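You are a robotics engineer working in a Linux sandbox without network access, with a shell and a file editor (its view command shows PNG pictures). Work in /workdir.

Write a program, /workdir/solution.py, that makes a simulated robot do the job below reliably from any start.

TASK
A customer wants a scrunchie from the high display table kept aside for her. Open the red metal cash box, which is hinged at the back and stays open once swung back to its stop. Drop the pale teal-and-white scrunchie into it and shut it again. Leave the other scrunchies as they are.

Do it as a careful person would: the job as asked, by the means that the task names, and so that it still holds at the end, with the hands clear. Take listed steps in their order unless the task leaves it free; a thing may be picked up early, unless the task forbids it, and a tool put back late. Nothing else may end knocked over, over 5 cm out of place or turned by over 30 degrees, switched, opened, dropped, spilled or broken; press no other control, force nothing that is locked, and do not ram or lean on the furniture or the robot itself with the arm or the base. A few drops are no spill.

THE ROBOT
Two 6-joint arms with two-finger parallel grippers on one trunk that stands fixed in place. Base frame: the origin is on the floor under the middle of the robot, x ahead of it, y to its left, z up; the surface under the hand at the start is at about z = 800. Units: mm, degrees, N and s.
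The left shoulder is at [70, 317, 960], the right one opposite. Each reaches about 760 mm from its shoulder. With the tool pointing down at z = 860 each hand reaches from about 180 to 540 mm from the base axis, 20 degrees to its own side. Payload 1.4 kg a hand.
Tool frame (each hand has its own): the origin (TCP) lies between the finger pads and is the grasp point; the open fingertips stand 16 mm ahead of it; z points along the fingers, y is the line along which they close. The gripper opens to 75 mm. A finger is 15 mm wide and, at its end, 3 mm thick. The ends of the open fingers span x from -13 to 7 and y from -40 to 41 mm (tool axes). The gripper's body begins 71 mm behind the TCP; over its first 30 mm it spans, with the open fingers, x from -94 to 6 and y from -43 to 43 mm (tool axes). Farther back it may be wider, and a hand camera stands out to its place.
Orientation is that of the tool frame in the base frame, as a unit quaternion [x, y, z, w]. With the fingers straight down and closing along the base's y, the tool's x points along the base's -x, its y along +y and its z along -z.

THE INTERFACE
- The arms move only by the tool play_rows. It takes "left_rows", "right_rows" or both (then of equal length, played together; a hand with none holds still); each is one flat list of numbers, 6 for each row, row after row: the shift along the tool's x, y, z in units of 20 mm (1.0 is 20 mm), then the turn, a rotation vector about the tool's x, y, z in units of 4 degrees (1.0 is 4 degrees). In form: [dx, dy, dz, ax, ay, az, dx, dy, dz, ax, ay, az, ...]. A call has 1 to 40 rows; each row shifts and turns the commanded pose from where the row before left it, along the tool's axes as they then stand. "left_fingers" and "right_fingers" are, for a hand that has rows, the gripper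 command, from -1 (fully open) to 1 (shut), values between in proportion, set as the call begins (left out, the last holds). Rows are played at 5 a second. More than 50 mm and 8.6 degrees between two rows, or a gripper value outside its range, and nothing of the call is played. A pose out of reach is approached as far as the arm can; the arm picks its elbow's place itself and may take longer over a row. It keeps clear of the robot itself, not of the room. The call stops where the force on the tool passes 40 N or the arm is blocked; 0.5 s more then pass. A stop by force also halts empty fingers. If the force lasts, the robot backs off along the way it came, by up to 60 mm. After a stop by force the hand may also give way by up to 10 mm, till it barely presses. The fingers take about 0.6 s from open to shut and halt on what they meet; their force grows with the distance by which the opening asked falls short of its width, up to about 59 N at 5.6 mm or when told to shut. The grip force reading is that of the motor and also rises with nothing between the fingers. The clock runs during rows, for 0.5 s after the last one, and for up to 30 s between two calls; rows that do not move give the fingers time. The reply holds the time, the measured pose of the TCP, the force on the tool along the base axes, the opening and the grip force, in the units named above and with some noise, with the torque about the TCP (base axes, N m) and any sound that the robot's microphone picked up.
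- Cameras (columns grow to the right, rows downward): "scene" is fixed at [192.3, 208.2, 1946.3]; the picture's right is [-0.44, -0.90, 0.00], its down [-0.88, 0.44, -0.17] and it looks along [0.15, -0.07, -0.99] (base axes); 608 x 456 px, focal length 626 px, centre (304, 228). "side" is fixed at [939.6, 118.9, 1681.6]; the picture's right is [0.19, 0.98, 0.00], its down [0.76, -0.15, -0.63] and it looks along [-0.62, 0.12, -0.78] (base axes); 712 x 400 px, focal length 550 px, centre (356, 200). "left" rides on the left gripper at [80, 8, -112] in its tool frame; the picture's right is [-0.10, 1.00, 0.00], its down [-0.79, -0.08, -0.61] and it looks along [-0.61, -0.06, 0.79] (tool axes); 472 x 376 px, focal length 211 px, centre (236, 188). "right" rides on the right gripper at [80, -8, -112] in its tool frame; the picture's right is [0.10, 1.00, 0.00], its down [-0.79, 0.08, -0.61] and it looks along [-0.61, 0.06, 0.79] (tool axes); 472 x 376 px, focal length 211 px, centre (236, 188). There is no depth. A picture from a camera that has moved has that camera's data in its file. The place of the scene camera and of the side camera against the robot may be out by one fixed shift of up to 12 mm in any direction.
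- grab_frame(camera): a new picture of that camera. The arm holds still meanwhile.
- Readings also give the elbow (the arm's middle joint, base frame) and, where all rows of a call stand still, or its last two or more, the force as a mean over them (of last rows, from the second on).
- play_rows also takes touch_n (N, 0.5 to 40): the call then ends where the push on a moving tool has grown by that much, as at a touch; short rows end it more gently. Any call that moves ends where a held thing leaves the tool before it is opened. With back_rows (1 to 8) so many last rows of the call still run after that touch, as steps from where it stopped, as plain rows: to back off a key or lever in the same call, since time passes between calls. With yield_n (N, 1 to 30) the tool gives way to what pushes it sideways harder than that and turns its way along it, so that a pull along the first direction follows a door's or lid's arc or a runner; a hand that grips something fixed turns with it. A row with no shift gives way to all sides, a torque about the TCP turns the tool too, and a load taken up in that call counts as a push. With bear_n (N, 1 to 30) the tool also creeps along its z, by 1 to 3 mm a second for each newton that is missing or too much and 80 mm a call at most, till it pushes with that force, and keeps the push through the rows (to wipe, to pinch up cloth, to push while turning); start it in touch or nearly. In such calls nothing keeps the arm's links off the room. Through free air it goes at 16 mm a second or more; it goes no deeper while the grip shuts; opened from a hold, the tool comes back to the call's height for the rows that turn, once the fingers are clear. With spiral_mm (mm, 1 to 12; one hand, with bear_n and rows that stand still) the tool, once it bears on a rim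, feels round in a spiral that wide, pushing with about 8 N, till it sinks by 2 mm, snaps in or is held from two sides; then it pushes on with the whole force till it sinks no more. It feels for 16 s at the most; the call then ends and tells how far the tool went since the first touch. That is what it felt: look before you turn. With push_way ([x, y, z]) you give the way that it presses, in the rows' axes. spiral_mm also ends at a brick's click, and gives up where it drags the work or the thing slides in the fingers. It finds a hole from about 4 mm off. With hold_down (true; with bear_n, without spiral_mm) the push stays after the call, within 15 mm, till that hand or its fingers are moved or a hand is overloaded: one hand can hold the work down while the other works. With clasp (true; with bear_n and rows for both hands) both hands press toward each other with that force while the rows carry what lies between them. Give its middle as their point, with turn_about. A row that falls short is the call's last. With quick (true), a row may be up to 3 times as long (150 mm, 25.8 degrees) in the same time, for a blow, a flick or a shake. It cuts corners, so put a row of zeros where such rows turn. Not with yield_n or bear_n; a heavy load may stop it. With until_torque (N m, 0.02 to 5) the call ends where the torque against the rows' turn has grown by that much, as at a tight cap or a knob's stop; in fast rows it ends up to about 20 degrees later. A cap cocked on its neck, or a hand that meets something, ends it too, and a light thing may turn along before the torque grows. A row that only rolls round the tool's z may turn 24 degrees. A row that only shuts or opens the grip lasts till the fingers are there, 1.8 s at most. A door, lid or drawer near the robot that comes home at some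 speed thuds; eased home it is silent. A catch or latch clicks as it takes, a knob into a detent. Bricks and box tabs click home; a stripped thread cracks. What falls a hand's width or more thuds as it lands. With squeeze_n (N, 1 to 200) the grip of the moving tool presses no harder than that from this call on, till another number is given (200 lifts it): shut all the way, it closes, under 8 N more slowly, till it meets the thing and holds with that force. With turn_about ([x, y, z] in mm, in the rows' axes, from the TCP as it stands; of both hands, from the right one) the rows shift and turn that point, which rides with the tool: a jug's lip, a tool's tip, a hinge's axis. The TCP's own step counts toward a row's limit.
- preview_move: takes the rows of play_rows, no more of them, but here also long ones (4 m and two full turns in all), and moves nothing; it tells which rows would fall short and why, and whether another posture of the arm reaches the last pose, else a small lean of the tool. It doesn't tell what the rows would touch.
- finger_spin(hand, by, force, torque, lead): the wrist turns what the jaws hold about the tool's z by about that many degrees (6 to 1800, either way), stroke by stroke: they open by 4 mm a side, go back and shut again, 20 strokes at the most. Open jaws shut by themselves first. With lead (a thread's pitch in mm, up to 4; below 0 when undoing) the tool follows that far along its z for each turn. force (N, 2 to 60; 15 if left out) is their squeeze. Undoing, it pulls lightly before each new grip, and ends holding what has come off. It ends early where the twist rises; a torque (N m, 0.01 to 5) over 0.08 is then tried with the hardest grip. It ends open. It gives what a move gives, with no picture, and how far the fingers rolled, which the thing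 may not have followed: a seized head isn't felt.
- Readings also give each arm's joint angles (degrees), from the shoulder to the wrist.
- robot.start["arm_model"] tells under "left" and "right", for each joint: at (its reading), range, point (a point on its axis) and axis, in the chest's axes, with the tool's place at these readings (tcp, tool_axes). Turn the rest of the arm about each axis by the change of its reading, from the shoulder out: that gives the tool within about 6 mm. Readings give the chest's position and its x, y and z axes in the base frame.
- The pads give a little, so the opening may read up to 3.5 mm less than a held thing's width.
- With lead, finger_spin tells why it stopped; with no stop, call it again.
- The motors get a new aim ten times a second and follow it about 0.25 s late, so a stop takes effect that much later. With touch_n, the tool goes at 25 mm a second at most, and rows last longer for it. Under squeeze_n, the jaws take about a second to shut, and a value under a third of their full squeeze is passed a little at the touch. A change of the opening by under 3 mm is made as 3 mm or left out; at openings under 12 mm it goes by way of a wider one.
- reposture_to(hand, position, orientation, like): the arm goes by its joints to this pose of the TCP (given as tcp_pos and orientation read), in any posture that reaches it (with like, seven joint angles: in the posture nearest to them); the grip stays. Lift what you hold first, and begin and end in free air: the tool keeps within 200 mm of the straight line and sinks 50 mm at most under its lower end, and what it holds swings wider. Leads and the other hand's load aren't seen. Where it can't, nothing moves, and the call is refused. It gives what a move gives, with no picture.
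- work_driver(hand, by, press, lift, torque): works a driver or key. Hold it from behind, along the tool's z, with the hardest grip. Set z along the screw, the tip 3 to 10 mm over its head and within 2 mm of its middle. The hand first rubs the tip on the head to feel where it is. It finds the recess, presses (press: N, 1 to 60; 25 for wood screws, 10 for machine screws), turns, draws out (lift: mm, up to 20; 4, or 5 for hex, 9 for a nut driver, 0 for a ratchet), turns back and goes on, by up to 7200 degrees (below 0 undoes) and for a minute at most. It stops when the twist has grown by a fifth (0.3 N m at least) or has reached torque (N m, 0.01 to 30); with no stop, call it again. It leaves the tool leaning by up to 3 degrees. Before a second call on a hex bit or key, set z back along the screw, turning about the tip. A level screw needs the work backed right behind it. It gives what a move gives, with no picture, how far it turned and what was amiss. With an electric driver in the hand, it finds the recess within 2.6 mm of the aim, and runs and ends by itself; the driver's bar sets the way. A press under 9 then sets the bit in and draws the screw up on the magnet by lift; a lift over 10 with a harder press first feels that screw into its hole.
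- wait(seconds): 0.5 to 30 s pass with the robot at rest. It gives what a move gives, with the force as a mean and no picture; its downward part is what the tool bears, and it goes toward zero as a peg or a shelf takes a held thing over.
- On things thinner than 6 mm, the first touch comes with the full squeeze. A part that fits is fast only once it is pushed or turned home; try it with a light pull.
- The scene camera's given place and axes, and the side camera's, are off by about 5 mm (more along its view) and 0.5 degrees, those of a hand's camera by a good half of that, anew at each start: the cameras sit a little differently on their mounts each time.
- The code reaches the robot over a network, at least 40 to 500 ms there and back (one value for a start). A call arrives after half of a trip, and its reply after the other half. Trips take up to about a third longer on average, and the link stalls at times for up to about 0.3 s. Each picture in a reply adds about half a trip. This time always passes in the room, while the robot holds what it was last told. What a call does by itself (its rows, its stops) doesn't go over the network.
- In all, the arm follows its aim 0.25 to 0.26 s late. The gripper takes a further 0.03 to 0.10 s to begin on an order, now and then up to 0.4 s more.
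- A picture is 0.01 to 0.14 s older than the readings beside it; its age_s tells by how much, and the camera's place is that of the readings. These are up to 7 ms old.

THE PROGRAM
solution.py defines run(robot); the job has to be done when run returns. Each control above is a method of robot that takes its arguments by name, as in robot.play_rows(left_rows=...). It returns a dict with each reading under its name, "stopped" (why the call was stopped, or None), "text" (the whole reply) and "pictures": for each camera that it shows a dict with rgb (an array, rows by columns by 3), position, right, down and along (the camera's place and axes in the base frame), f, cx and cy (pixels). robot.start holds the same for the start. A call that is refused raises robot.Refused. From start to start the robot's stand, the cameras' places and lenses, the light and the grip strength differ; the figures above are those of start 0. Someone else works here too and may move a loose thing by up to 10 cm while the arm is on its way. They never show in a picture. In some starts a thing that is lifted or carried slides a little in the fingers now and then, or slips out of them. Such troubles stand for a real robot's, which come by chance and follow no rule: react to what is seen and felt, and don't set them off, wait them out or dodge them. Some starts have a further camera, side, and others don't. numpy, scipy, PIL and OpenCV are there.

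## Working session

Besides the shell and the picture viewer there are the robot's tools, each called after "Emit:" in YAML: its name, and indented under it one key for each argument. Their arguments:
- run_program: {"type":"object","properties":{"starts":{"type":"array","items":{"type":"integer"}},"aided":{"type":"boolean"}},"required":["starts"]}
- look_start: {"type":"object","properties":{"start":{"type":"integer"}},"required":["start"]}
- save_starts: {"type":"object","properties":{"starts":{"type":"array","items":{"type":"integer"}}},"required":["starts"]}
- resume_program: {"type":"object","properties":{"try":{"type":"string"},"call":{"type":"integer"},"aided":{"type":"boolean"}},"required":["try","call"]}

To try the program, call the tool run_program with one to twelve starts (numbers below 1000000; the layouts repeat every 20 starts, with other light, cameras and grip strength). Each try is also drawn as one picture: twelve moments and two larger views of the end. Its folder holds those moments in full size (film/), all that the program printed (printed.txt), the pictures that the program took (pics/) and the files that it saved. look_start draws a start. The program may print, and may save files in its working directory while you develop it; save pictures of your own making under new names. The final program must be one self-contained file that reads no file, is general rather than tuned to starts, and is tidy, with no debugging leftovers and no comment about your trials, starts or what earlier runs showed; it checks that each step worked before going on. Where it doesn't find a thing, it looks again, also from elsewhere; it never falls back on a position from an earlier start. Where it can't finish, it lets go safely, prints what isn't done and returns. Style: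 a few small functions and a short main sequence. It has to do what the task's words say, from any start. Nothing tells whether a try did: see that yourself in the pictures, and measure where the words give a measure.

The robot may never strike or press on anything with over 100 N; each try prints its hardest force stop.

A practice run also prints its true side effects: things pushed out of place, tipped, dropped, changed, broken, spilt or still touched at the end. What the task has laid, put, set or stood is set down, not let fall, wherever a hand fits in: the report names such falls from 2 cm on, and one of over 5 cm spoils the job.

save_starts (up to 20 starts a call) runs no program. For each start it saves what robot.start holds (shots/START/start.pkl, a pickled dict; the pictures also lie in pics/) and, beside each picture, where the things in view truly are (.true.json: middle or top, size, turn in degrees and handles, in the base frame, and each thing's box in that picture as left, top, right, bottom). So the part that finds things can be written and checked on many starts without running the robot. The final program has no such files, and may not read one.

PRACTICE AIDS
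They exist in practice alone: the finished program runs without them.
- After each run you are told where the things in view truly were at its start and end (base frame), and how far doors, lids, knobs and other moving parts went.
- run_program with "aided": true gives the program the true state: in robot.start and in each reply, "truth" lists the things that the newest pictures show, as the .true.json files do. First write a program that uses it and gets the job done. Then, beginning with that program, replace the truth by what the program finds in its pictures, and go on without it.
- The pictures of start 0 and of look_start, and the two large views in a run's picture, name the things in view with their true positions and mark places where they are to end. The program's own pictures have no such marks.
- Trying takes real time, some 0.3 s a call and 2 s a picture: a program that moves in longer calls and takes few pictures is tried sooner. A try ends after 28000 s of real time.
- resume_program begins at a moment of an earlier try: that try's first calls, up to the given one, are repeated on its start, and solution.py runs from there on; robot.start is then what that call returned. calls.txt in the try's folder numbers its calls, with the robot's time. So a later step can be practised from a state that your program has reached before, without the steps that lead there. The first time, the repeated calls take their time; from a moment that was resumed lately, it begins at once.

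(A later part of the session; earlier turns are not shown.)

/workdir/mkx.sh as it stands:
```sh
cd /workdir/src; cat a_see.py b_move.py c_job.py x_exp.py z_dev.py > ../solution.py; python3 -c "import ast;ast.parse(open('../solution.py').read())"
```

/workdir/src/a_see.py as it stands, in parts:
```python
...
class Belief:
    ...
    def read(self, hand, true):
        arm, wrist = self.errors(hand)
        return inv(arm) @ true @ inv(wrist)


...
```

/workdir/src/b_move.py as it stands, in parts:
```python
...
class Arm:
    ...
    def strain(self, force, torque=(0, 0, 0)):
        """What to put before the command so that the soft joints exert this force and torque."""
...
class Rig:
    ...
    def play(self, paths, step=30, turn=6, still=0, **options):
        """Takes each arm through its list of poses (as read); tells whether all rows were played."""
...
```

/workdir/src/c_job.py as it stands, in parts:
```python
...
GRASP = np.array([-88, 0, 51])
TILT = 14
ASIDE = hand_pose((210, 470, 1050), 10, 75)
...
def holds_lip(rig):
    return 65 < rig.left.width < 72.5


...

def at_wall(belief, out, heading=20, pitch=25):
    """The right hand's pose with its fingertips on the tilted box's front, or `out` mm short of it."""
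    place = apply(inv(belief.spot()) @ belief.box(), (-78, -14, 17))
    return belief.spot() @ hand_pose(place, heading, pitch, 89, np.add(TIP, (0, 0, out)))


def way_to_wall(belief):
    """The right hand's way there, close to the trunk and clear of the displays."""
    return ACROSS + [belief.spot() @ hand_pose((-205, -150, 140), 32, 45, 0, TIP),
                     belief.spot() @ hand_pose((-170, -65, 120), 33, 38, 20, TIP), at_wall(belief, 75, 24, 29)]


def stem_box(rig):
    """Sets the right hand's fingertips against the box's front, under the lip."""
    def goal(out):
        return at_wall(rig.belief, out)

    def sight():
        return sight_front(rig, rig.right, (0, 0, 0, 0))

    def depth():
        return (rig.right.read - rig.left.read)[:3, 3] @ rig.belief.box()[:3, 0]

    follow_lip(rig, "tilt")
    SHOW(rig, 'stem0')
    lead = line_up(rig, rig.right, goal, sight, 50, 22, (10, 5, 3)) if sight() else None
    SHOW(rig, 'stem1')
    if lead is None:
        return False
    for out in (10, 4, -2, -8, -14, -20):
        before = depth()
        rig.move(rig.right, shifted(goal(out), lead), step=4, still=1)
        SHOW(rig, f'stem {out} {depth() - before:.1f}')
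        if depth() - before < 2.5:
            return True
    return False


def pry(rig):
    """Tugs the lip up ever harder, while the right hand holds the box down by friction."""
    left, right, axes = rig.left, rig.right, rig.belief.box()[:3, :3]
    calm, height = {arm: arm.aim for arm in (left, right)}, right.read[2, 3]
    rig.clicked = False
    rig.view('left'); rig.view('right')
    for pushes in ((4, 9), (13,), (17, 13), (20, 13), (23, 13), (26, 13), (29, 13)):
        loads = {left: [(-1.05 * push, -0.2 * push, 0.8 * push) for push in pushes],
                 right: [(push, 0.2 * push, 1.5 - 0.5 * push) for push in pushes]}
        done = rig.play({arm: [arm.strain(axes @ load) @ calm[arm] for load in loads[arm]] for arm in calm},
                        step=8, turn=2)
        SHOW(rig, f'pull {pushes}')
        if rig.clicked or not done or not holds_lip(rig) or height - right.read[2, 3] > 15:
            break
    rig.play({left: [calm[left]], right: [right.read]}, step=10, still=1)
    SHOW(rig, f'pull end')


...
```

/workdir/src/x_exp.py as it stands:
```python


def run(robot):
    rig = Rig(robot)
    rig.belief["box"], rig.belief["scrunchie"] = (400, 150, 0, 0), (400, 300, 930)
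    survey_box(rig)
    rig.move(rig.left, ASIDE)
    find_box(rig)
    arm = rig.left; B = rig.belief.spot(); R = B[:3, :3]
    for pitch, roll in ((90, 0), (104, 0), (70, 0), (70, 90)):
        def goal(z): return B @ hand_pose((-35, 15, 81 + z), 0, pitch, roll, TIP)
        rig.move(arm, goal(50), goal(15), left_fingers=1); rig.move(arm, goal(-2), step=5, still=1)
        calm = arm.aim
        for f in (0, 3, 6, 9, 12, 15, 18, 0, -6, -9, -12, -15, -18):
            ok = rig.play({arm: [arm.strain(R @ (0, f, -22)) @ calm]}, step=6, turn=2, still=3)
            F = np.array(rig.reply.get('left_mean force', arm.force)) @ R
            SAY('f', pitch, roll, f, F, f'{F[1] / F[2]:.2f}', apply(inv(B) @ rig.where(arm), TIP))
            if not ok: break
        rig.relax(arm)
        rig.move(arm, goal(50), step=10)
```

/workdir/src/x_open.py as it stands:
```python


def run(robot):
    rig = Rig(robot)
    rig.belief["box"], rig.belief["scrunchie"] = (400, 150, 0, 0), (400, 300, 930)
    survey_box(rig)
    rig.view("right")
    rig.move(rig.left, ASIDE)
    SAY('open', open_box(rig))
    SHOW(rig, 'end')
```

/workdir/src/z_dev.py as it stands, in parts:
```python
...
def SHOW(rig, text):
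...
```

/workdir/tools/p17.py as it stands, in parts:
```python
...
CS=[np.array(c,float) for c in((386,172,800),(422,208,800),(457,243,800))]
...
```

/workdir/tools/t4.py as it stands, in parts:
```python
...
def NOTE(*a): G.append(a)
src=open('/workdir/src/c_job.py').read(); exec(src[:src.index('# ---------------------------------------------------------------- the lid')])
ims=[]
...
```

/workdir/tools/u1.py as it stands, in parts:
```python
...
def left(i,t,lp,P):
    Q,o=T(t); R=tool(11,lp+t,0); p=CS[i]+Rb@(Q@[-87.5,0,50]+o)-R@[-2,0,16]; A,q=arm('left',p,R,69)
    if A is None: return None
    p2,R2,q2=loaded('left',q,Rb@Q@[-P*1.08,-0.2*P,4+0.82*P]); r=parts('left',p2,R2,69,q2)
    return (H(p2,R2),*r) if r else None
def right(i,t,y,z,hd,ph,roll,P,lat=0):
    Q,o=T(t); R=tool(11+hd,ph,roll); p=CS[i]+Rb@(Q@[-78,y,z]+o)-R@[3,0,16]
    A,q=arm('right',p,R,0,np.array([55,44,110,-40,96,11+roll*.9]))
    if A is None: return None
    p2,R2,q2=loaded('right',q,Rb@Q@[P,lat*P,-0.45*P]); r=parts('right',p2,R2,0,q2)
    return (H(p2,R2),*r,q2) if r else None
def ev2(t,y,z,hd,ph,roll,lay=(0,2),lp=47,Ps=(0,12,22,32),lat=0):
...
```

```bash
cd /workdir/runs; for r in 021_start2 023_start3 024_start1 024_start4 024_start5 024_start6 025_start1 025_start5 025_start6 026_start6; do echo $r; grep "pull\|click\|!" $r/out.txt | tail -6 | sed 's/ M\[[^]]*\]//g; s/  */ /g' | cut -c1-165; done
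```

```text
021_start2
 ! 48 stops so far: 1, the hardest at 40 N
 ! 49 left hand out of reach, approached as far as the arm can: row 4 (row 4: joint 4 at its end (1 is at the should
 ! 49 stops so far: 1, the hardest at 40 N
 ! 50 stops so far: 1, the hardest at 40 N
 ! 52 stops so far: 1, the hardest at 40 N
 ! 55 stops so far: 1, the hardest at 40 N
023_start3
pull 1 1.5 l [-92.2 -1.3 49.1] F[ 4.8 -1.5 -9.7] w69.6 r [-85.7 -81.9 1.8] F[-6.3 -1.9 3.6] w0.0 box [0. 0. 1.] 0.0 0 lid 0.4
pull 2 10.0 l [-91.5 -2.1 59.3] F[ 4.7 0.9 -5.9] w69.7 r [-84.2 -77.8 1.6] F[-8.5 -2. 5.2] w0.0 box [0.2 1. 1. ] 1.0 0 lid 3.8
 ! 33 stopped in row 34 (left hand): the held thing left the tool; the commanded pose is now the measured 
 ! 43 left hand OOR: row 6 (row 6: joint 4 at its end (1 is at the shoulder); short by 11.0 mm and 1.0 deg
 ! 74 stopped in row 6 (left hand): the held thing left the tool; the commanded pose is now the measured o
 ! 76 heard: click
024_start1
pull 4 3.1 l [-100. 9.4 56.9] F[ 11.5 4.1 -17.5] w69.8 r [-84.8 -70.4 12.1] F[-15.3 -7.8 9. ] w0.0 box [-6. 20.2 4. ] 4.0 2 lid 0.1
pull 5 3.5 l [-100.5 11.9 60.4] F[ 13.9 5. -19.5] w69.8 r [-83.2 -68. 14.1] F[-16.9 -8.7 9.4] w0.0 box [-7. 26.4 7. ] 5.0 3 lid 0.1
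pull 6 4.3 l [-101.1 14.1 64.9] F[ 13.5 8.7 -20.8] w69.8 r [-81.9 -64.6 16.1] F[-17.6 -8.6 11.2] w0.0 box [-8.2 31.6 10. ] 7.0 4 lid 0.1
pull 7 4.3 l [-101.7 16. 69.3] F[ 16.9 8.2 -21.7] w69.8 r [-80.2 -62.5 18.8] F[-20. -9.7 12.5] w0.0 box [-9.4 36.9 13. ] 9.0 5 lid 0.1
pull 8 4.8 l [-101.8 17.6 74.3] F[ 17.6 10.5 -22.3] w69.8 r [-78.9 -59.6 21.8] F[-22. -10.9 13.5] w0.0 box [-11.6 42.3 16. ] 11.0 7 lid 0.1
pull 9 5.2 l [-102.4 18.9 79.7] F[ 18.4 12.7 -24. ] w69.8 r [-77.6 -57. 24.9] F[-24.9 -12.1 15.3] w0.0 box [-13. 46.6 19. ] 12.0 8 lid 0.1
024_start4
pull 4 1.1 l [-97.3 11.2 58. ] F[ 12.1 4.9 -16.2] w69.4 r [-83.5 -72.2 10.7] F[-15. -6.7 7.9] w0.0 box [-1.8 21.8 1. ] 4.0 0 lid 0.1
pull 5 2.9 l [-98.5 12.4 61. ] F[ 12.9 4.7 -18.8] w69.4 r [-81.9 -69.9 12.6] F[-15.7 -7. 9.6] w0.0 box [-3.9 26.3 2. ] 5.0 1 lid 0.1
pull 6 3.9 l [-98.8 14. 65. ] F[ 15.6 7.5 -20.1] w69.4 r [-80.3 -67.5 14.9] F[-18. -8.4 11.5] w0.0 box [-4. 31.4 5. ] 7.0 2 lid 0.1
pull 7 4.4 l [-98.9 15.4 69.5] F[ 18. 8. -22.9] w69.4 r [-78.3 -65. 17.6] F[-20.9 -10. 12.6] w0.0 box [-5.1 35.7 7. ] 8.0 3 lid 0.1
pull 8 4.0 l [-99. 16.2 73.6] F[ 20.6 9.6 -22.9] w69.4 r [-76.6 -62.7 20.4] F[-22.7 -10.4 14.1] w0.0 box [-6.3 40. 10. ] 10.0 5 lid 0.1
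pull 9 5.0 l [-99. 17.2 78.8] F[ 21.4 12.4 -23.4] w69.4 r [-74.8 -60.3 24. ] F[-25.7 -11.4 15.2] w0.0 box [-7.5 44.3 14. ] 12.0 6 lid 0.1
024_start5
 ! 30 the right forearm leant on something, up to 16 N
 ! 30 stopped in row 4 (left hand): the held thing left the tool; the commanded pose is now the measured o
pull 11 16.7 l [-110.8 -3.1 90.7] F[ 0.1 3. -0.2] w0.0 r [-86.9 -58.7 9.8] F[-1.6 -0.3 1.3] w0.0 box [-16.4 46.9 7. ] 19.0 5 lid -0.0
 ! 32 right hand OOR: row 6 (row 6: the arm would meet the other arm; short by 6.0 mm and 1.0 degrees)
 ! 33 left hand OOR: row 1 (row 1: the arm would meet the other arm; short by 6.0 mm and 1.0 degrees)
 ! 35 left hand OOR: row 1 (row 1: the arm would meet the other arm; short by 11.0 mm and 0.0 degrees)
024_start6
pull 5 10.1 l [-88. 6.8 75.6] F[ 9.5 1.6 -8. ] w69.8 r [-78.7 -75.5 -0. ] F[-14.8 -4.4 8.2] w0.0 box [ 3.7 22.7 1. ] 9.0 0 lid 8.2
 ! 32 heard: click
 ! 32 stopped in row 4 (left hand): the held thing left the tool; the commanded pose is now the measured o
 ! 41 left hand would fall short: row 1 (row 1: joint 4 at its end (1 is at the shoulder); short by 14.0 m
 ! 43 left hand would fall short: row 1 (row 1: joint 4 at its end (1 is at the shoulder); short by 31.0 m
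 ! 44 left hand would fall short: row 1 (row 1: joint 4 at its end (1 is at the shoulder); short by 15.0 m
025_start1
pull 15 l [-87.3 -4.7 53.6] F[ 9.1 1.2 -10.4] w69.8 h-2p52 r [-77.3 -72.8 -2.2] F[-12.5 -1.6 9. ] w0.0 h35p22 box [8.4 1.7 2. ] 0.0 1 lid 0.1
pull 18 l [-83.9 -6.6 57.3] F[ 12.5 -0.9 -12.6] w69.8 h-2p51 r [-73.4 -75.4 -2.3] F[-14.1 -1.3 10.8] w0.0 h34p22 box [11.2 0.2 4. ] 1.0 2 lid 0.2
pull 21 l [-82.9 -7.7 57.9] F[ 14.4 0.3 -14.4] w69.8 h-3p50 r [-71.5 -76.1 -2.7] F[-15.8 -1.2 12.4] w0.0 h33p22 box [12.2 0.1 4. ] 1.0 3 lid 0.2
 ! 23 stopped in row 3 (left hand): the held thing left the tool; the commanded pose is now the measured o
pull 24 l [-106.6 -32.2 65.9] F[-0.7 0.5 0.7] w0.0 h-16p54 r [ -25.5 -121.6 1.6] F[0.4 0.6 0.3] w0.0 h20p19 box [38.6 0.8 1. ] 12.0 0 lid -0.0
pull end l [-82.9 -2.4 94.2] F[ 0.4 0.5 -3. ] w0.0 h-1p51 r [ -25.4 -121.9 1.6] F[-0.6 -0. 0. ] w0.0 h20p19 box [38.6 0.8 1. ] 12.0 0 lid -0.0
025_start5
pull 12 l [-80. -5.3 55.2] F[ 8.5 0.9 -9.3] w69.7 h-1p50 r [-80.5 -62.7 7.7] F[-12.1 -1. 8.2] w0.0 h36p20 box [12.5 1.6 3. ] 1.0 1 lid 0.1
pull 15 l [-77.1 -7.7 58.3] F[ 10.7 1.6 -12. ] w69.7 h-1p49 r [-77.6 -65.1 7.4] F[-13.1 -1.7 10.1] w0.0 h35p20 box [15.1 -0.9 5. ] 2.0 2 lid 0.2
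 ! 21 heard: click
 ! 21 stopped in row 4 (left hand): the held thing left the tool; the commanded pose is now the measured o
pull 18 l [-92.5 -39.6 69.6] F[-0.1 0.1 -0.1] w0.0 h-15p51 r [-41.8 -98.4 12.8] F[ 0. 0.2 -0.3] w0.0 h25p18 box [42.8 -5.3 1. ] 9.0 0 lid -0.0
pull end l [-83.6 -4.1 94.8] F[-2.7 0.8 -2.1] w0.0 h-0p51 r [-41.6 -99.3 12. ] F[-0.9 0.3 0. ] w0.0 h25p18 box [42.8 -5.3 1. ] 9.0 0 lid -0.0
025_start6
pull 6 l [-82. 1.8 51.4] F[ 5. 1.7 -4.1] w69.6 h1p50 r [-85.3 -63.2 3.2] F[-10.7 -2.2 6.2] w0.0 h37p21 box [12.6 6.6 1. ] 2.0 0 lid 0.1
pull 9 l [-81.2 0.9 52.1] F[ 6.9 1.7 -5.4] w69.6 h1p50 r [-84.3 -64.3 2.7] F[-11. -1.2 7.4] w0.0 h37p21 box [13.6 6.4 1. ] 2.0 0 lid 0.1
pull 12 l [-78.4 -2.7 55.5] F[ 9.1 0.9 -9.5] w69.8 h1p49 r [-80.2 -66.4 2.7] F[-12.1 0.6 7.9] w0.0 h36p21 box [15.3 5. 2. ] 3.0 1 lid 0.1
 ! 20 stopped in row 4 (left hand): the held thing left the tool; the commanded pose is now the measured o
pull 15 l [-91.5 -30.6 65.7] F[0. 0.6 0.6] w0.0 h-12p51 r [-52.1 -92.2 5.7] F[-0.4 0.4 -0.7] w0.0 h27p20 box [33.2 2.4 1. ] 11.0 0 lid -0.0
pull end l [-82.4 -3.7 94.6] F[-1.3 -0. -1.1] w0.0 h-1p51 r [-52.1 -92.4 5.5] F[0.1 0.7 0.1] w0.0 h27p20 box [33.2 2.4 1. ] 11.0 0 lid -0.0
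026_start6
pull 15 l [-86.3 3.4 50.9] F[ 9.3 1.5 -8.5] w69.6 h2p47 r [-88.5 -52.6 -4. ] F[-13. -2.5 16.6] w0.0 h36p20 box [8. 8.5 1. ] 3.0 0 lid 0.1
pull 18 l [-87.5 2.8 51.6] F[11.4 2. -8.6] w69.8 h1p47 r [-88.7 -53.7 -5.5] F[-16.9 -3.1 19.2] w0.0 h36p20 box [8. 8.5 1. ] 3.0 0 lid 0.1
pull 21 l [-89.9 2.3 53. ] F[ 12.9 0.6 -16.2] w69.8 h1p47 r [-88.7 -54.7 -6.6] F[-20.1 -5.4 21.4] w0.0 h36p21 box [6.2 9.9 2. ] 4.0 1 lid 0.1
 ! 36 stopped in row 3 (right hand): the force on the tool passed its limit at 40 N (the readings are from
pull 24 l [-97.2 -12.8 63.5] F[-1. 0.8 0.5] w0.0 h-5p48 r [-72.6 -55.5 2.7] F[ 1.5 0.5 -1.1] w0.0 h34p18 box [22.6 0.2 1. ] 13.0 0 lid -0.0
pull end l [-87.8 -1.6 94.1] F[ 0.8 0.1 -2.4] w0.0 h-1p47 r [-73.3 -57. 0.1] F[-0.4 -1. 0.1] w0.0 h34p19 box [22.6 0.2 1. ] 13.0 0 lid -0.0
```

```bash
cd /workdir/tools; sed -i 's/\[-P\*1.08,-0.2\*P,4+0.82\*P\]/[-P*1.05,-0.15*P,(5+0.6*P)*(P>0)]/; s/\[P,lat\*P,-0.45\*P\]/[P,lat*P,-0.37*P]/' u1.py; cat > u7.py <<'EOF'
from u1 import *
import p17
CS[0]=CS[0]+Rb@[30,0,0]
for v in ((14,-14,17,20,25,89),(14,-12,28,20,25,89),(14,-12,28,20,21,89),(17,-12,28,20,25,89),(17,-12,28,20,21,89),(17,-12,28,14,21,89),(17,-6,28,14,21,89),(20,-10,28,16,24,89),(20,-10,28,16,20,89)):
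    print(v,ev2(*v,Ps=(0,10,20,30),lat=.15))
EOF
python3 u7.py
```

```text
(14, -14, 17, 20, 25, 89) {'guard': 15, 'cplat': 44, 'lim': 15, 'pole': 63, 'bag': 44, 'table': 48, 'hands': 10, 'wind': 148}
(14, -12, 28, 20, 25, 89) {'guard': 9, 'cplat': 53, 'lim': 15, 'pole': 61, 'bag': 34, 'table': 59, 'hands': 5, 'wind': 151}
(14, -12, 28, 20, 21, 89) {'guard': 21, 'cplat': 45, 'lim': 17, 'pole': 65, 'bag': 40, 'table': 53, 'hands': 7, 'wind': 159}
(17, -12, 28, 20, 25, 89) {'guard': 18, 'cplat': 55, 'lim': 15, 'pole': 58, 'bag': 25, 'table': 66, 'hands': 6, 'wind': 164}
(17, -12, 28, 20, 21, 89) {'guard': 32, 'cplat': 47, 'lim': 17, 'pole': 62, 'bag': 32, 'table': 60, 'hands': 8, 'wind': 172}
(17, -12, 28, 14, 21, 89) {'guard': 33, 'cplat': 45, 'lim': 13, 'pole': 78, 'bag': 37, 'table': 60, 'hands': 9, 'wind': 164}
(17, -6, 28, 14, 21, 89) {'guard': 31, 'cplat': 44, 'lim': 12, 'pole': 81, 'bag': 39, 'table': 60, 'hands': 8, 'wind': 166}
(20, -10, 28, 16, 24, 89) {'guard': 34, 'cplat': 54, 'lim': 13, 'pole': 68, 'bag': 23, 'table': 72, 'hands': 8, 'wind': 176}
(20, -10, 28, 16, 20, 89) {'guard': 46, 'cplat': 45, 'lim': 15, 'pole': 71, 'bag': 29, 'table': 66, 'hands': 10, 'wind': 184}
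```

```bash
cd /workdir; python3 - <<'EOF'
s=open('src/c_job.py').read()
s=s.replace("TILT = 14","TILT = 17")
s=s.replace("def at_wall(belief, out, heading=20, pitch=25):","def at_wall(belief, out, heading=17, pitch=21):").replace("(-78, -14, 17))","(-80, -12, 29))")
s=s.replace("at_wall(belief, 75, 24, 29)","at_wall(belief, 75, 22, 24)")
s=s.replace('''    for out in (10, 4, -2, -8, -14, -20):''','''    for out in range(7, -20, -4):''').replace("if depth() - before < 2.5:","if depth() - before < 2:")
a=s.index("    for pushes in ((4, 9)"); b=s.index("    rig.play({left: [calm[left]]")
s=s[:a]+'''    held = 0
    for peak in range(6, 33, 2):
        pushes = [*range(held + 2, peak, 3), peak, peak + 0.1, *range(peak - 3, 15, -3)]
        held = min(int(pushes[-1]), peak)
        loads = {left: [(-1.05 * push - 1, -0.15 * push, 0.58 * push) for push in pushes],
                 right: [(push, 0.15 * push - 1, 1.5 - 0.38 * push) for push in pushes]}
        done = rig.play({arm: [arm.strain(axes @ load) @ calm[arm] for load in loads[arm]] for arm in calm},
                        step=9, turn=2)
        SHOW(rig, f'pull {peak}')
        if rig.clicked or not done or not holds_lip(rig) or height - right.read[2, 3] > 25:
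            break
'''+s[b:]
open('src/c_job.py','w').write(s)
EOF
cp src/x_open.py src/x_exp.py; sh mkx.sh
```

```text
(no output)
```

Emit:
run_program:
  starts: [1]
  aided: true

```text
start 1: the program ran to its end; ended at 87 s after 49 calls; force stops 0; side effects: none; picture: runs/036_start1/film.png
truly, at the start (base frame, mm): scrunchie middle [497.0, 473.0, 971.0], turned -10.0 degrees; cash box middle [457.0, 243.0, 826.0], turned -79.0 degrees; shoe riser middle [515.0, -407.0, 828.0], turned 100.0 degrees; sneaker middle [516.0, -412.0, 904.0], turned 94.0 degrees; zip pouch middle [503.0, -165.0, 857.0], turned 100.0 degrees; sneaker middle [656.0, -400.0, 848.0], turned 92.0 degrees; scrunchie middle [458.0, 502.0, 943.0], turned -110.0 degrees; scrunchie middle [489.0, 601.0, 943.0], turned -160.0 degrees; sweater on a hanger middle [156.0, 942.0, 941.0], turned 86.0 degrees; sweater on a hanger middle [111.0, 945.0, 941.0], turned 86.0 degrees; quilted handbag middle [484.0, 25.0, 880.0], turned 100.0 degrees; sweater on a hanger middle [65.0, 949.0, 941.0], turned 86.0 degrees; visor middle [689.0, -121.0, 836.0], turned 96.0 degrees; woven shoulder bag middle [436.0, 11.0, 1072.0], turned 100.0 degrees; pedestal tray middle [521.0, 534.0, 873.0], turned 100.0 degrees; scrunchie middle [526.0, 563.0, 971.0], turned -60.0 degrees
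truly, at the end (base frame, mm): scrunchie middle [497.0, 473.0, 971.0], turned -10.0 degrees; cash box middle [525.0, 281.0, 827.0], turned -81.0 degrees; cash box lid middle [523.0, 281.0, 876.0], turned to -0.0 degrees (shut 0.0, open 105.0); scrunchie middle [558.0, 469.0, 943.0], turned 100.0 degrees; scrunchie middle [458.0, 502.0, 943.0], turned -110.0 degrees; woven shoulder bag middle [436.0, 11.0, 1072.0], turned 100.0 degrees; quilted handbag middle [484.0, 25.0, 880.0], turned 100.0 degrees; pedestal tray middle [521.0, 534.0, 873.0], turned 100.0 degrees; scrunchie middle [526.0, 563.0, 971.0], turned -60.0 degrees; scrunchie middle [585.0, 565.0, 943.0], turned 150.0 degrees; zip pouch middle [503.0, -165.0, 857.0], turned 100.0 degrees; scrunchie middle [489.0, 601.0, 943.0], turned -160.0 degrees; sneaker middle [516.0, -412.0, 904.0], turned 94.0 degrees; shoe riser middle [515.0, -407.0, 828.0], turned 100.0 degrees; sunglasses middle [633.0, 490.0, 826.0], turned 82.0 degrees; trucker cap middle [485.0, 47.0, 1292.0], turned 110.0 degrees
truly, parts that move: cash box lid turns from 0 (shut) to 105 (open) degrees: -0 at the start, -0 to 0.1 on the way, -0 at the end
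```

```bash
cd /workdir; cat runs/036_start1/out.txt | tail -n +8 | sed 's/  */ /g' | cut -c1-200
```

```text
servo [ 2.2 -1.6 -0.1] [0. 0. 0.]
 fit7 box left 0.83 [0 0] sh 0.95 tilt -0.0 lid 0.3/-0.0 err [ 6.3 3. -1.9 0. ]
 fit8 box left 0.83 [0 0] sh 0.64 tilt -0.0 lid 0.3/-0.0 err [ 6.3 3. -1.9 0. ]
servo [ 2.2 -0.9 0.5] [ 1.6 -0.7 -0. ]
pinch 69.8 [-86.1 1.2 52.6]
tilt [8.3 1.1 3.3] l [-91.9 0. 47.9] F[-1. 1.8 -8.4] w69.8 box [ 2.6 -0.6 20.5] 0.0 14 lid 0.1
tilt [ 6.1 0.6 -0. ] l [-91.9 0. 47.9] F[-3.4 2.2 -8.5] w69.8 box [ 2.8 -0.8 21.8] 0.0 15 lid 0.1
stem0 l [-91.9 0. 47.9] F[-1.9 2.8 -7.5] w69.8 M[-2 0 0] h1p51 r [-148.8 -39.2 41.5] F[-3.3 -4. 1. ] w0.0 M[-1 0 1] h20p8 box [ 2.8 -0.8 21.8] 0.0 15 lid 0.1
 fit9 box right 0.70 [-12 8] sh 1.00 tilt 16.9 lid 0.0/0.1 err [-8. -0.2 -3. 0.2]
 fit10 box right 0.70 [-12 8] sh 0.90 tilt 16.9 lid 0.0/0.1 err [-5.8 -1. -2.5 0.5]
 fit11 box right 0.80 [0 0] sh 0.91 tilt 16.9 lid 0.0/0.1 err [-6.1 -1.3 -2.6 0.4]
 fit12 box right 0.80 [0 0] sh 0.77 tilt 16.9 lid 0.0/0.1 err [-5.7 -1.3 -2.6 0.4]
servo [ 2.3 -0.8 -3.8] [0. 0. 0.]
 fit13 box right 0.84 [0 0] sh 0.82 tilt 16.9 lid 0.0/0.1 err [-5.7 -1.4 -2.7 0.3]
 fit14 box right 0.84 [0 0] sh 0.67 tilt 16.9 lid 0.0/0.1 err [-5.5 -1.4 -2.7 0.3]
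servo [1.1 1.7 1.9] [ 0.8 -0.4 -2.8]
stem1 l [-92. 0.2 47.7] F[-1.7 1.4 -6.9] w69.8 M[-2 0 1] h1p51 r [-102.2 -19.6 29. ] F[-4.5 -4. 0.9] w0.0 M[0 0 0] h16p5 box [ 2.8 -0.8 21.8] 0.0 15 lid 0.1
stem 7 14.7 l [-92. 0.2 47.7] F[-2. 0.6 -6.4] w69.8 M[-1 0 1] h1p51 r [-87.6 -12.8 33. ] F[-2.9 -2.9 0.3] w0.0 M[ 0 -1 -1] h16p4 box [ 2.8 -0.8 21.8] 0.0 15 lid 0.1
stem 3 4.2 l [-92.1 0.2 47.8] F[-1.7 1. -6.1] w69.8 M[-2 0 1] h1p51 r [-83.4 -11.3 32.9] F[-3.2 -2.6 0.5] w0.0 M[ 1 -1 0] h16p4 box [ 2.8 -0.8 21.8] 0.0 15 lid 0.1
stem -1 0.7 l [-92. 0.1 47.9] F[-1.3 1.1 -6.6] w69.8 M[-1 1 1] h1p51 r [-82.6 -7.1 30.6] F[-4.6 -2.5 0.1] w0.0 M[ 1 0 -1] h17p5 box [ 2.8 -0.8 21.8] 0.0 15 lid 0.1
pull 6 l [-94.1 -1.5 48.8] F[ 8.1 -0.5 -6.1] w69.8 M[0 2 0] h0p52 r [-79.1 -11.5 18.9] F[-6.5 1.5 1.1] w0.0 M[ 1 -1 -1] h16p6 box [ 3.5 -1. 23. ] 0.0 16 lid 0.1
pull 8 l [-94.8 -1.6 50.2] F[ 7.7 1.5 -10.3] w69.8 M[0 2 0] h0p52 r [-77.9 -14.5 9.8] F[-7.9 0.4 -0.3] w0.0 M[ 1 -1 0] h15p7 box [ 3.2 -1. 24. ] 0.0 17 lid 0.1
pull 10 l [-95.1 -1.5 50.2] F[10.5 -0.3 -7.7] w69.8 M[2 2 2] h0p52 r [-76.9 -16.8 3.1] F[-7.7 2.3 0.2] w0.0 M[ 1 0 -1] h15p8 box [ 3.2 -1. 24. ] 0.0 17 lid 0.1
pull end l [-91.2 0. 51.3] F[ 0.1 -1.1 -3.5] w69.8 M[-1 -1 1] h1p51 r [-79. -14.9 2.5] F[-2.6 -0.5 -0.4] w0.0 M[0 0 0] h15p8 box [ 3.2 -1. 24. ] 0.0 17 lid 0.0
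pull back l [-91.3 0.1 51.2] F[-0.3 -0.2 -4.4] w69.8 M[-2 -1 1] h1p51 r [-113.3 -25.6 2.5] F[ 5.2 4.7 -2.3] w0.0 M[ 0 -1 0] h15p9 box [ 3.2 -1. 24. ] 0.0 17 lid 0.1
foot 0.0663938
 fit15 box left 0.47 [0.7 0.3] sh 0.22 tilt 0.0 lid 0.5/-0.0 err [-51.2 -22.4 -2.1 2.5]
 fit16 box scene 0.61 [1.4 1.4] sh 0.82 tilt -0.0 lid 0.2/-0.0 err [ 4.5 -0.5 -2.7 0.5]
 fit17 box side 0.81 [1.6] sh 0.81 tilt -0.0 lid -0.1/-0.0 err [ 4.9 -1.7 -2.7 0.4]
 fit18 box left 0.65 [1.4 0.8] sh 0.78 tilt -0.0 lid 0.1/-0.0 err [ 5.9 -4.7 -2.8 0.6]
open False
end l [-81.7 4.8 192. ] F[-1.3 0.5 -0.7] w75.0 box [73.4 26.2 1. ] -2.0 0 lid -0.0
```

```bash
cd /workdir && ls && ls src tools runs | head -100 && wc -l src/*.py && cat src/b_move.py
```

```text
body.py
head.py
lib0.py
mk.sh
mkx.sh
pics
runs
shots
solution.py
src
start0
tools
view
runs:
002_start12
003_start4
004_start12
006_start12
007_start12
008_start12
009_start12
010_start0
010_start1
010_start2
010_start3
010_start4
010_start5
011_start12
012_start0
013_start12
014_start12
015_start12
016_start12
017_start0
018_start12
019_start0
020_start12
021_start2
022_start3
023_start3
024_start1
024_start4
024_start5
024_start6
025_start1
025_start5
025_start6
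026_start1
026_start6
027_start1
028_start2
029_start1
030_start1
031_start1
032_start1
033_start1
034_start1
035_start0
036_start1

src:
a_see.py
b_move.py
c_job.py
c_job_v1.py
c_job_v2.py
c_job_v3.py
c_job_v4.py
x_exp.py
x_open.py
z_dev.py

tools:
an.py
ba.py
boss.py
cap.py
coll.py
common.py
dv.py
fing.py
front.py
g.py
guard.py
jo.py
jo2.py
kin.py
mm.py
mom.py
mont.py
o.sh
p10.py
p11.py
p12.py
p13.py
p14.py
p15.py
p16.py
p17.py
p18.py
p19.py
p2.py
p20.py
p3.py
p4.py
p5.py
p6.py
p7.py
p8.py
p9.py
pathchk.py
pm.py
reach.py
  337 src/a_see.py
  116 src/b_move.py
  470 src/c_job.py
  204 src/c_job_v1.py
  207 src/c_job_v2.py
  397 src/c_job_v3.py
  432 src/c_job_v4.py
   10 src/x_exp.py
   10 src/x_open.py
   48 src/z_dev.py
 2231 total


# ---------------------------------------------------------------- moving

class Unfinished(Exception):
    """A step that could not be done."""


class Arm:
    STIFFNESS = (80, 80, 80, 80, 10, 10, 10)  # of each joint, in N m per radian

    def __init__(self, side, start):
        self.side, self.model, self.chest = side, start["arm_model"][side], pose(start["chest position"])
        self.note(start)
        self.aim = self.home = self.read
        self.mount = inv(self.read) @ camera_pose(start["pictures"][side])

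    def note(self, reply):
        self.read = pose(reply[self.side + "_tcp_pos"])
        self.read[:3, :3] = Rotation.from_quat(reply[self.side + "_orientation"]).as_matrix()
        self.width, self.force = reply[self.side + "_width"], np.array(reply[self.side + "_ft_force"])
        self.angles = np.array(reply[self.side + "_joint angles"])

    def strain(self, force, torque=(0, 0, 0)):
        """What to put before the command so that the soft joints exert this force and torque."""
        chain, strain = self.chest, np.eye(4)
        for point, axis, turn, stiffness in zip(self.model["point"], self.model["axis"],
                                                self.angles - self.model["at"], self.STIFFNESS):
            at, along = apply(chain, point), chain[:3, :3] @ axis
            load = along @ (np.cross(self.read[:3, 3] - at, force) / 1000 + torque)
            strain = strain @ turn_about(at, along * np.degrees(load / stiffness))
            chain = chain @ turn_about(point, np.multiply(axis, turn))
        return strain


def rows_between(start, goal, count):
    """Rows for a straight line with an even turn."""
    step, turn = (goal - start)[:3, 3] / count, turn_of(inv(start) @ goal) / count
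    return [np.append(step @ (start @ pose(turn=turn * k))[:3, :3] / 20, turn / 4)
            for k in range(count)]


def shifted(matrix, shift):
    return pose(shift) @ matrix


def jaws(opening):
    return 1 - opening / 37.5


class Rig:
    """The robot together with the belief about it and its surroundings."""

    def __init__(self, robot):
        self.robot, self.belief, self.clicked = robot, Belief(), False
        self.left, self.right = Arm("left", robot.start), Arm("right", robot.start)
        self.fixed = [name for name in ("scene", "side") if name in robot.start["pictures"]]

    def where(self, arm):
        return self.belief.true(arm.side, arm.read)

    def view(self, camera):
        """A new picture; a hand's camera is first checked against the fingers that it sees."""
        arm = {"left": self.left, "right": self.right}.get(camera)
        picture = self.robot.grab_frame(camera=camera)["pictures"][camera]
        view = View(camera, picture, arm, None if arm is self.left else self.left)
        if arm and arm.width > 40:
            belief, share = view.fit(self.belief, view.gripper[:4], darkness, [], reaches=(10, 6, 3, 3))
            if share > 0.45:
                self.belief = belief
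        if arm:
            self.belief.loosen(camera + " wrist", (0.8, 0.8, 0.8, 0.3, 0.3, 0.3))
        return view

    def play(self, paths, step=30, turn=6, still=0, **options):
        """Takes each arm through its list of poses (as read); tells whether all rows were played."""
        rows = {arm: [] for arm in paths}
        for goals in zip(*paths.values()):
            count = 1 + int(max(max(norm((goal - arm.aim)[:3, 3]) / step,
                                    norm(turn_of(inv(arm.aim) @ goal)) / turn)
                                for arm, goal in zip(paths, goals)))
            for arm, goal in zip(paths, goals):
                rows[arm] += rows_between(arm.aim, goal, count)
                arm.aim = goal
        flat = {arm.side + "_rows": np.ravel(rows[arm]).tolist() + [0.0] * 6 * still for arm in paths}
        for first in range(0, len(next(iter(flat.values()))), 240):
            self.reply = self.robot.play_rows(
                **{name: numbers[first:first + 240] for name, numbers in flat.items()}, **options)
            for arm in (self.left, self.right):
                arm.note(self.reply)
            self.clicked |= "click" in self.reply["text"]
            if self.reply["stopped"] or "out of reach" in self.reply["text"]:
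                for arm in paths:
                    arm.aim = arm.read
                return False
        return True

    def move(self, arm, *goals, **options):
        return self.play({arm: [self.belief.read(arm.side, goal) for goal in goals]}, **options)

    def grip(self, arm, opening, **options):
        options[arm.side + "_fingers"] = jaws(opening)
        self.play({arm: [arm.aim]}, still=5, **options)

    def relax(self, *arms):
        self.play({arm: [arm.read] for arm in arms}, step=8)

    def steepest(self, arm, path, pitches):
        """The first of the pitches at which the arm reaches all the poses of `path(pitch)`."""
        for pitch in pitches:
            goals = [arm.aim] + [self.belief.read(arm.side, goal) for goal in path(pitch)]
            rows = [rows_between(a, b, 1) for a, b in zip(goals, goals[1:])]
            reply = self.robot.preview_move(**{arm.side + "_rows": np.ravel(rows).tolist()})
            if "fall short" not in reply["text"]:
                break
        return pitch
```

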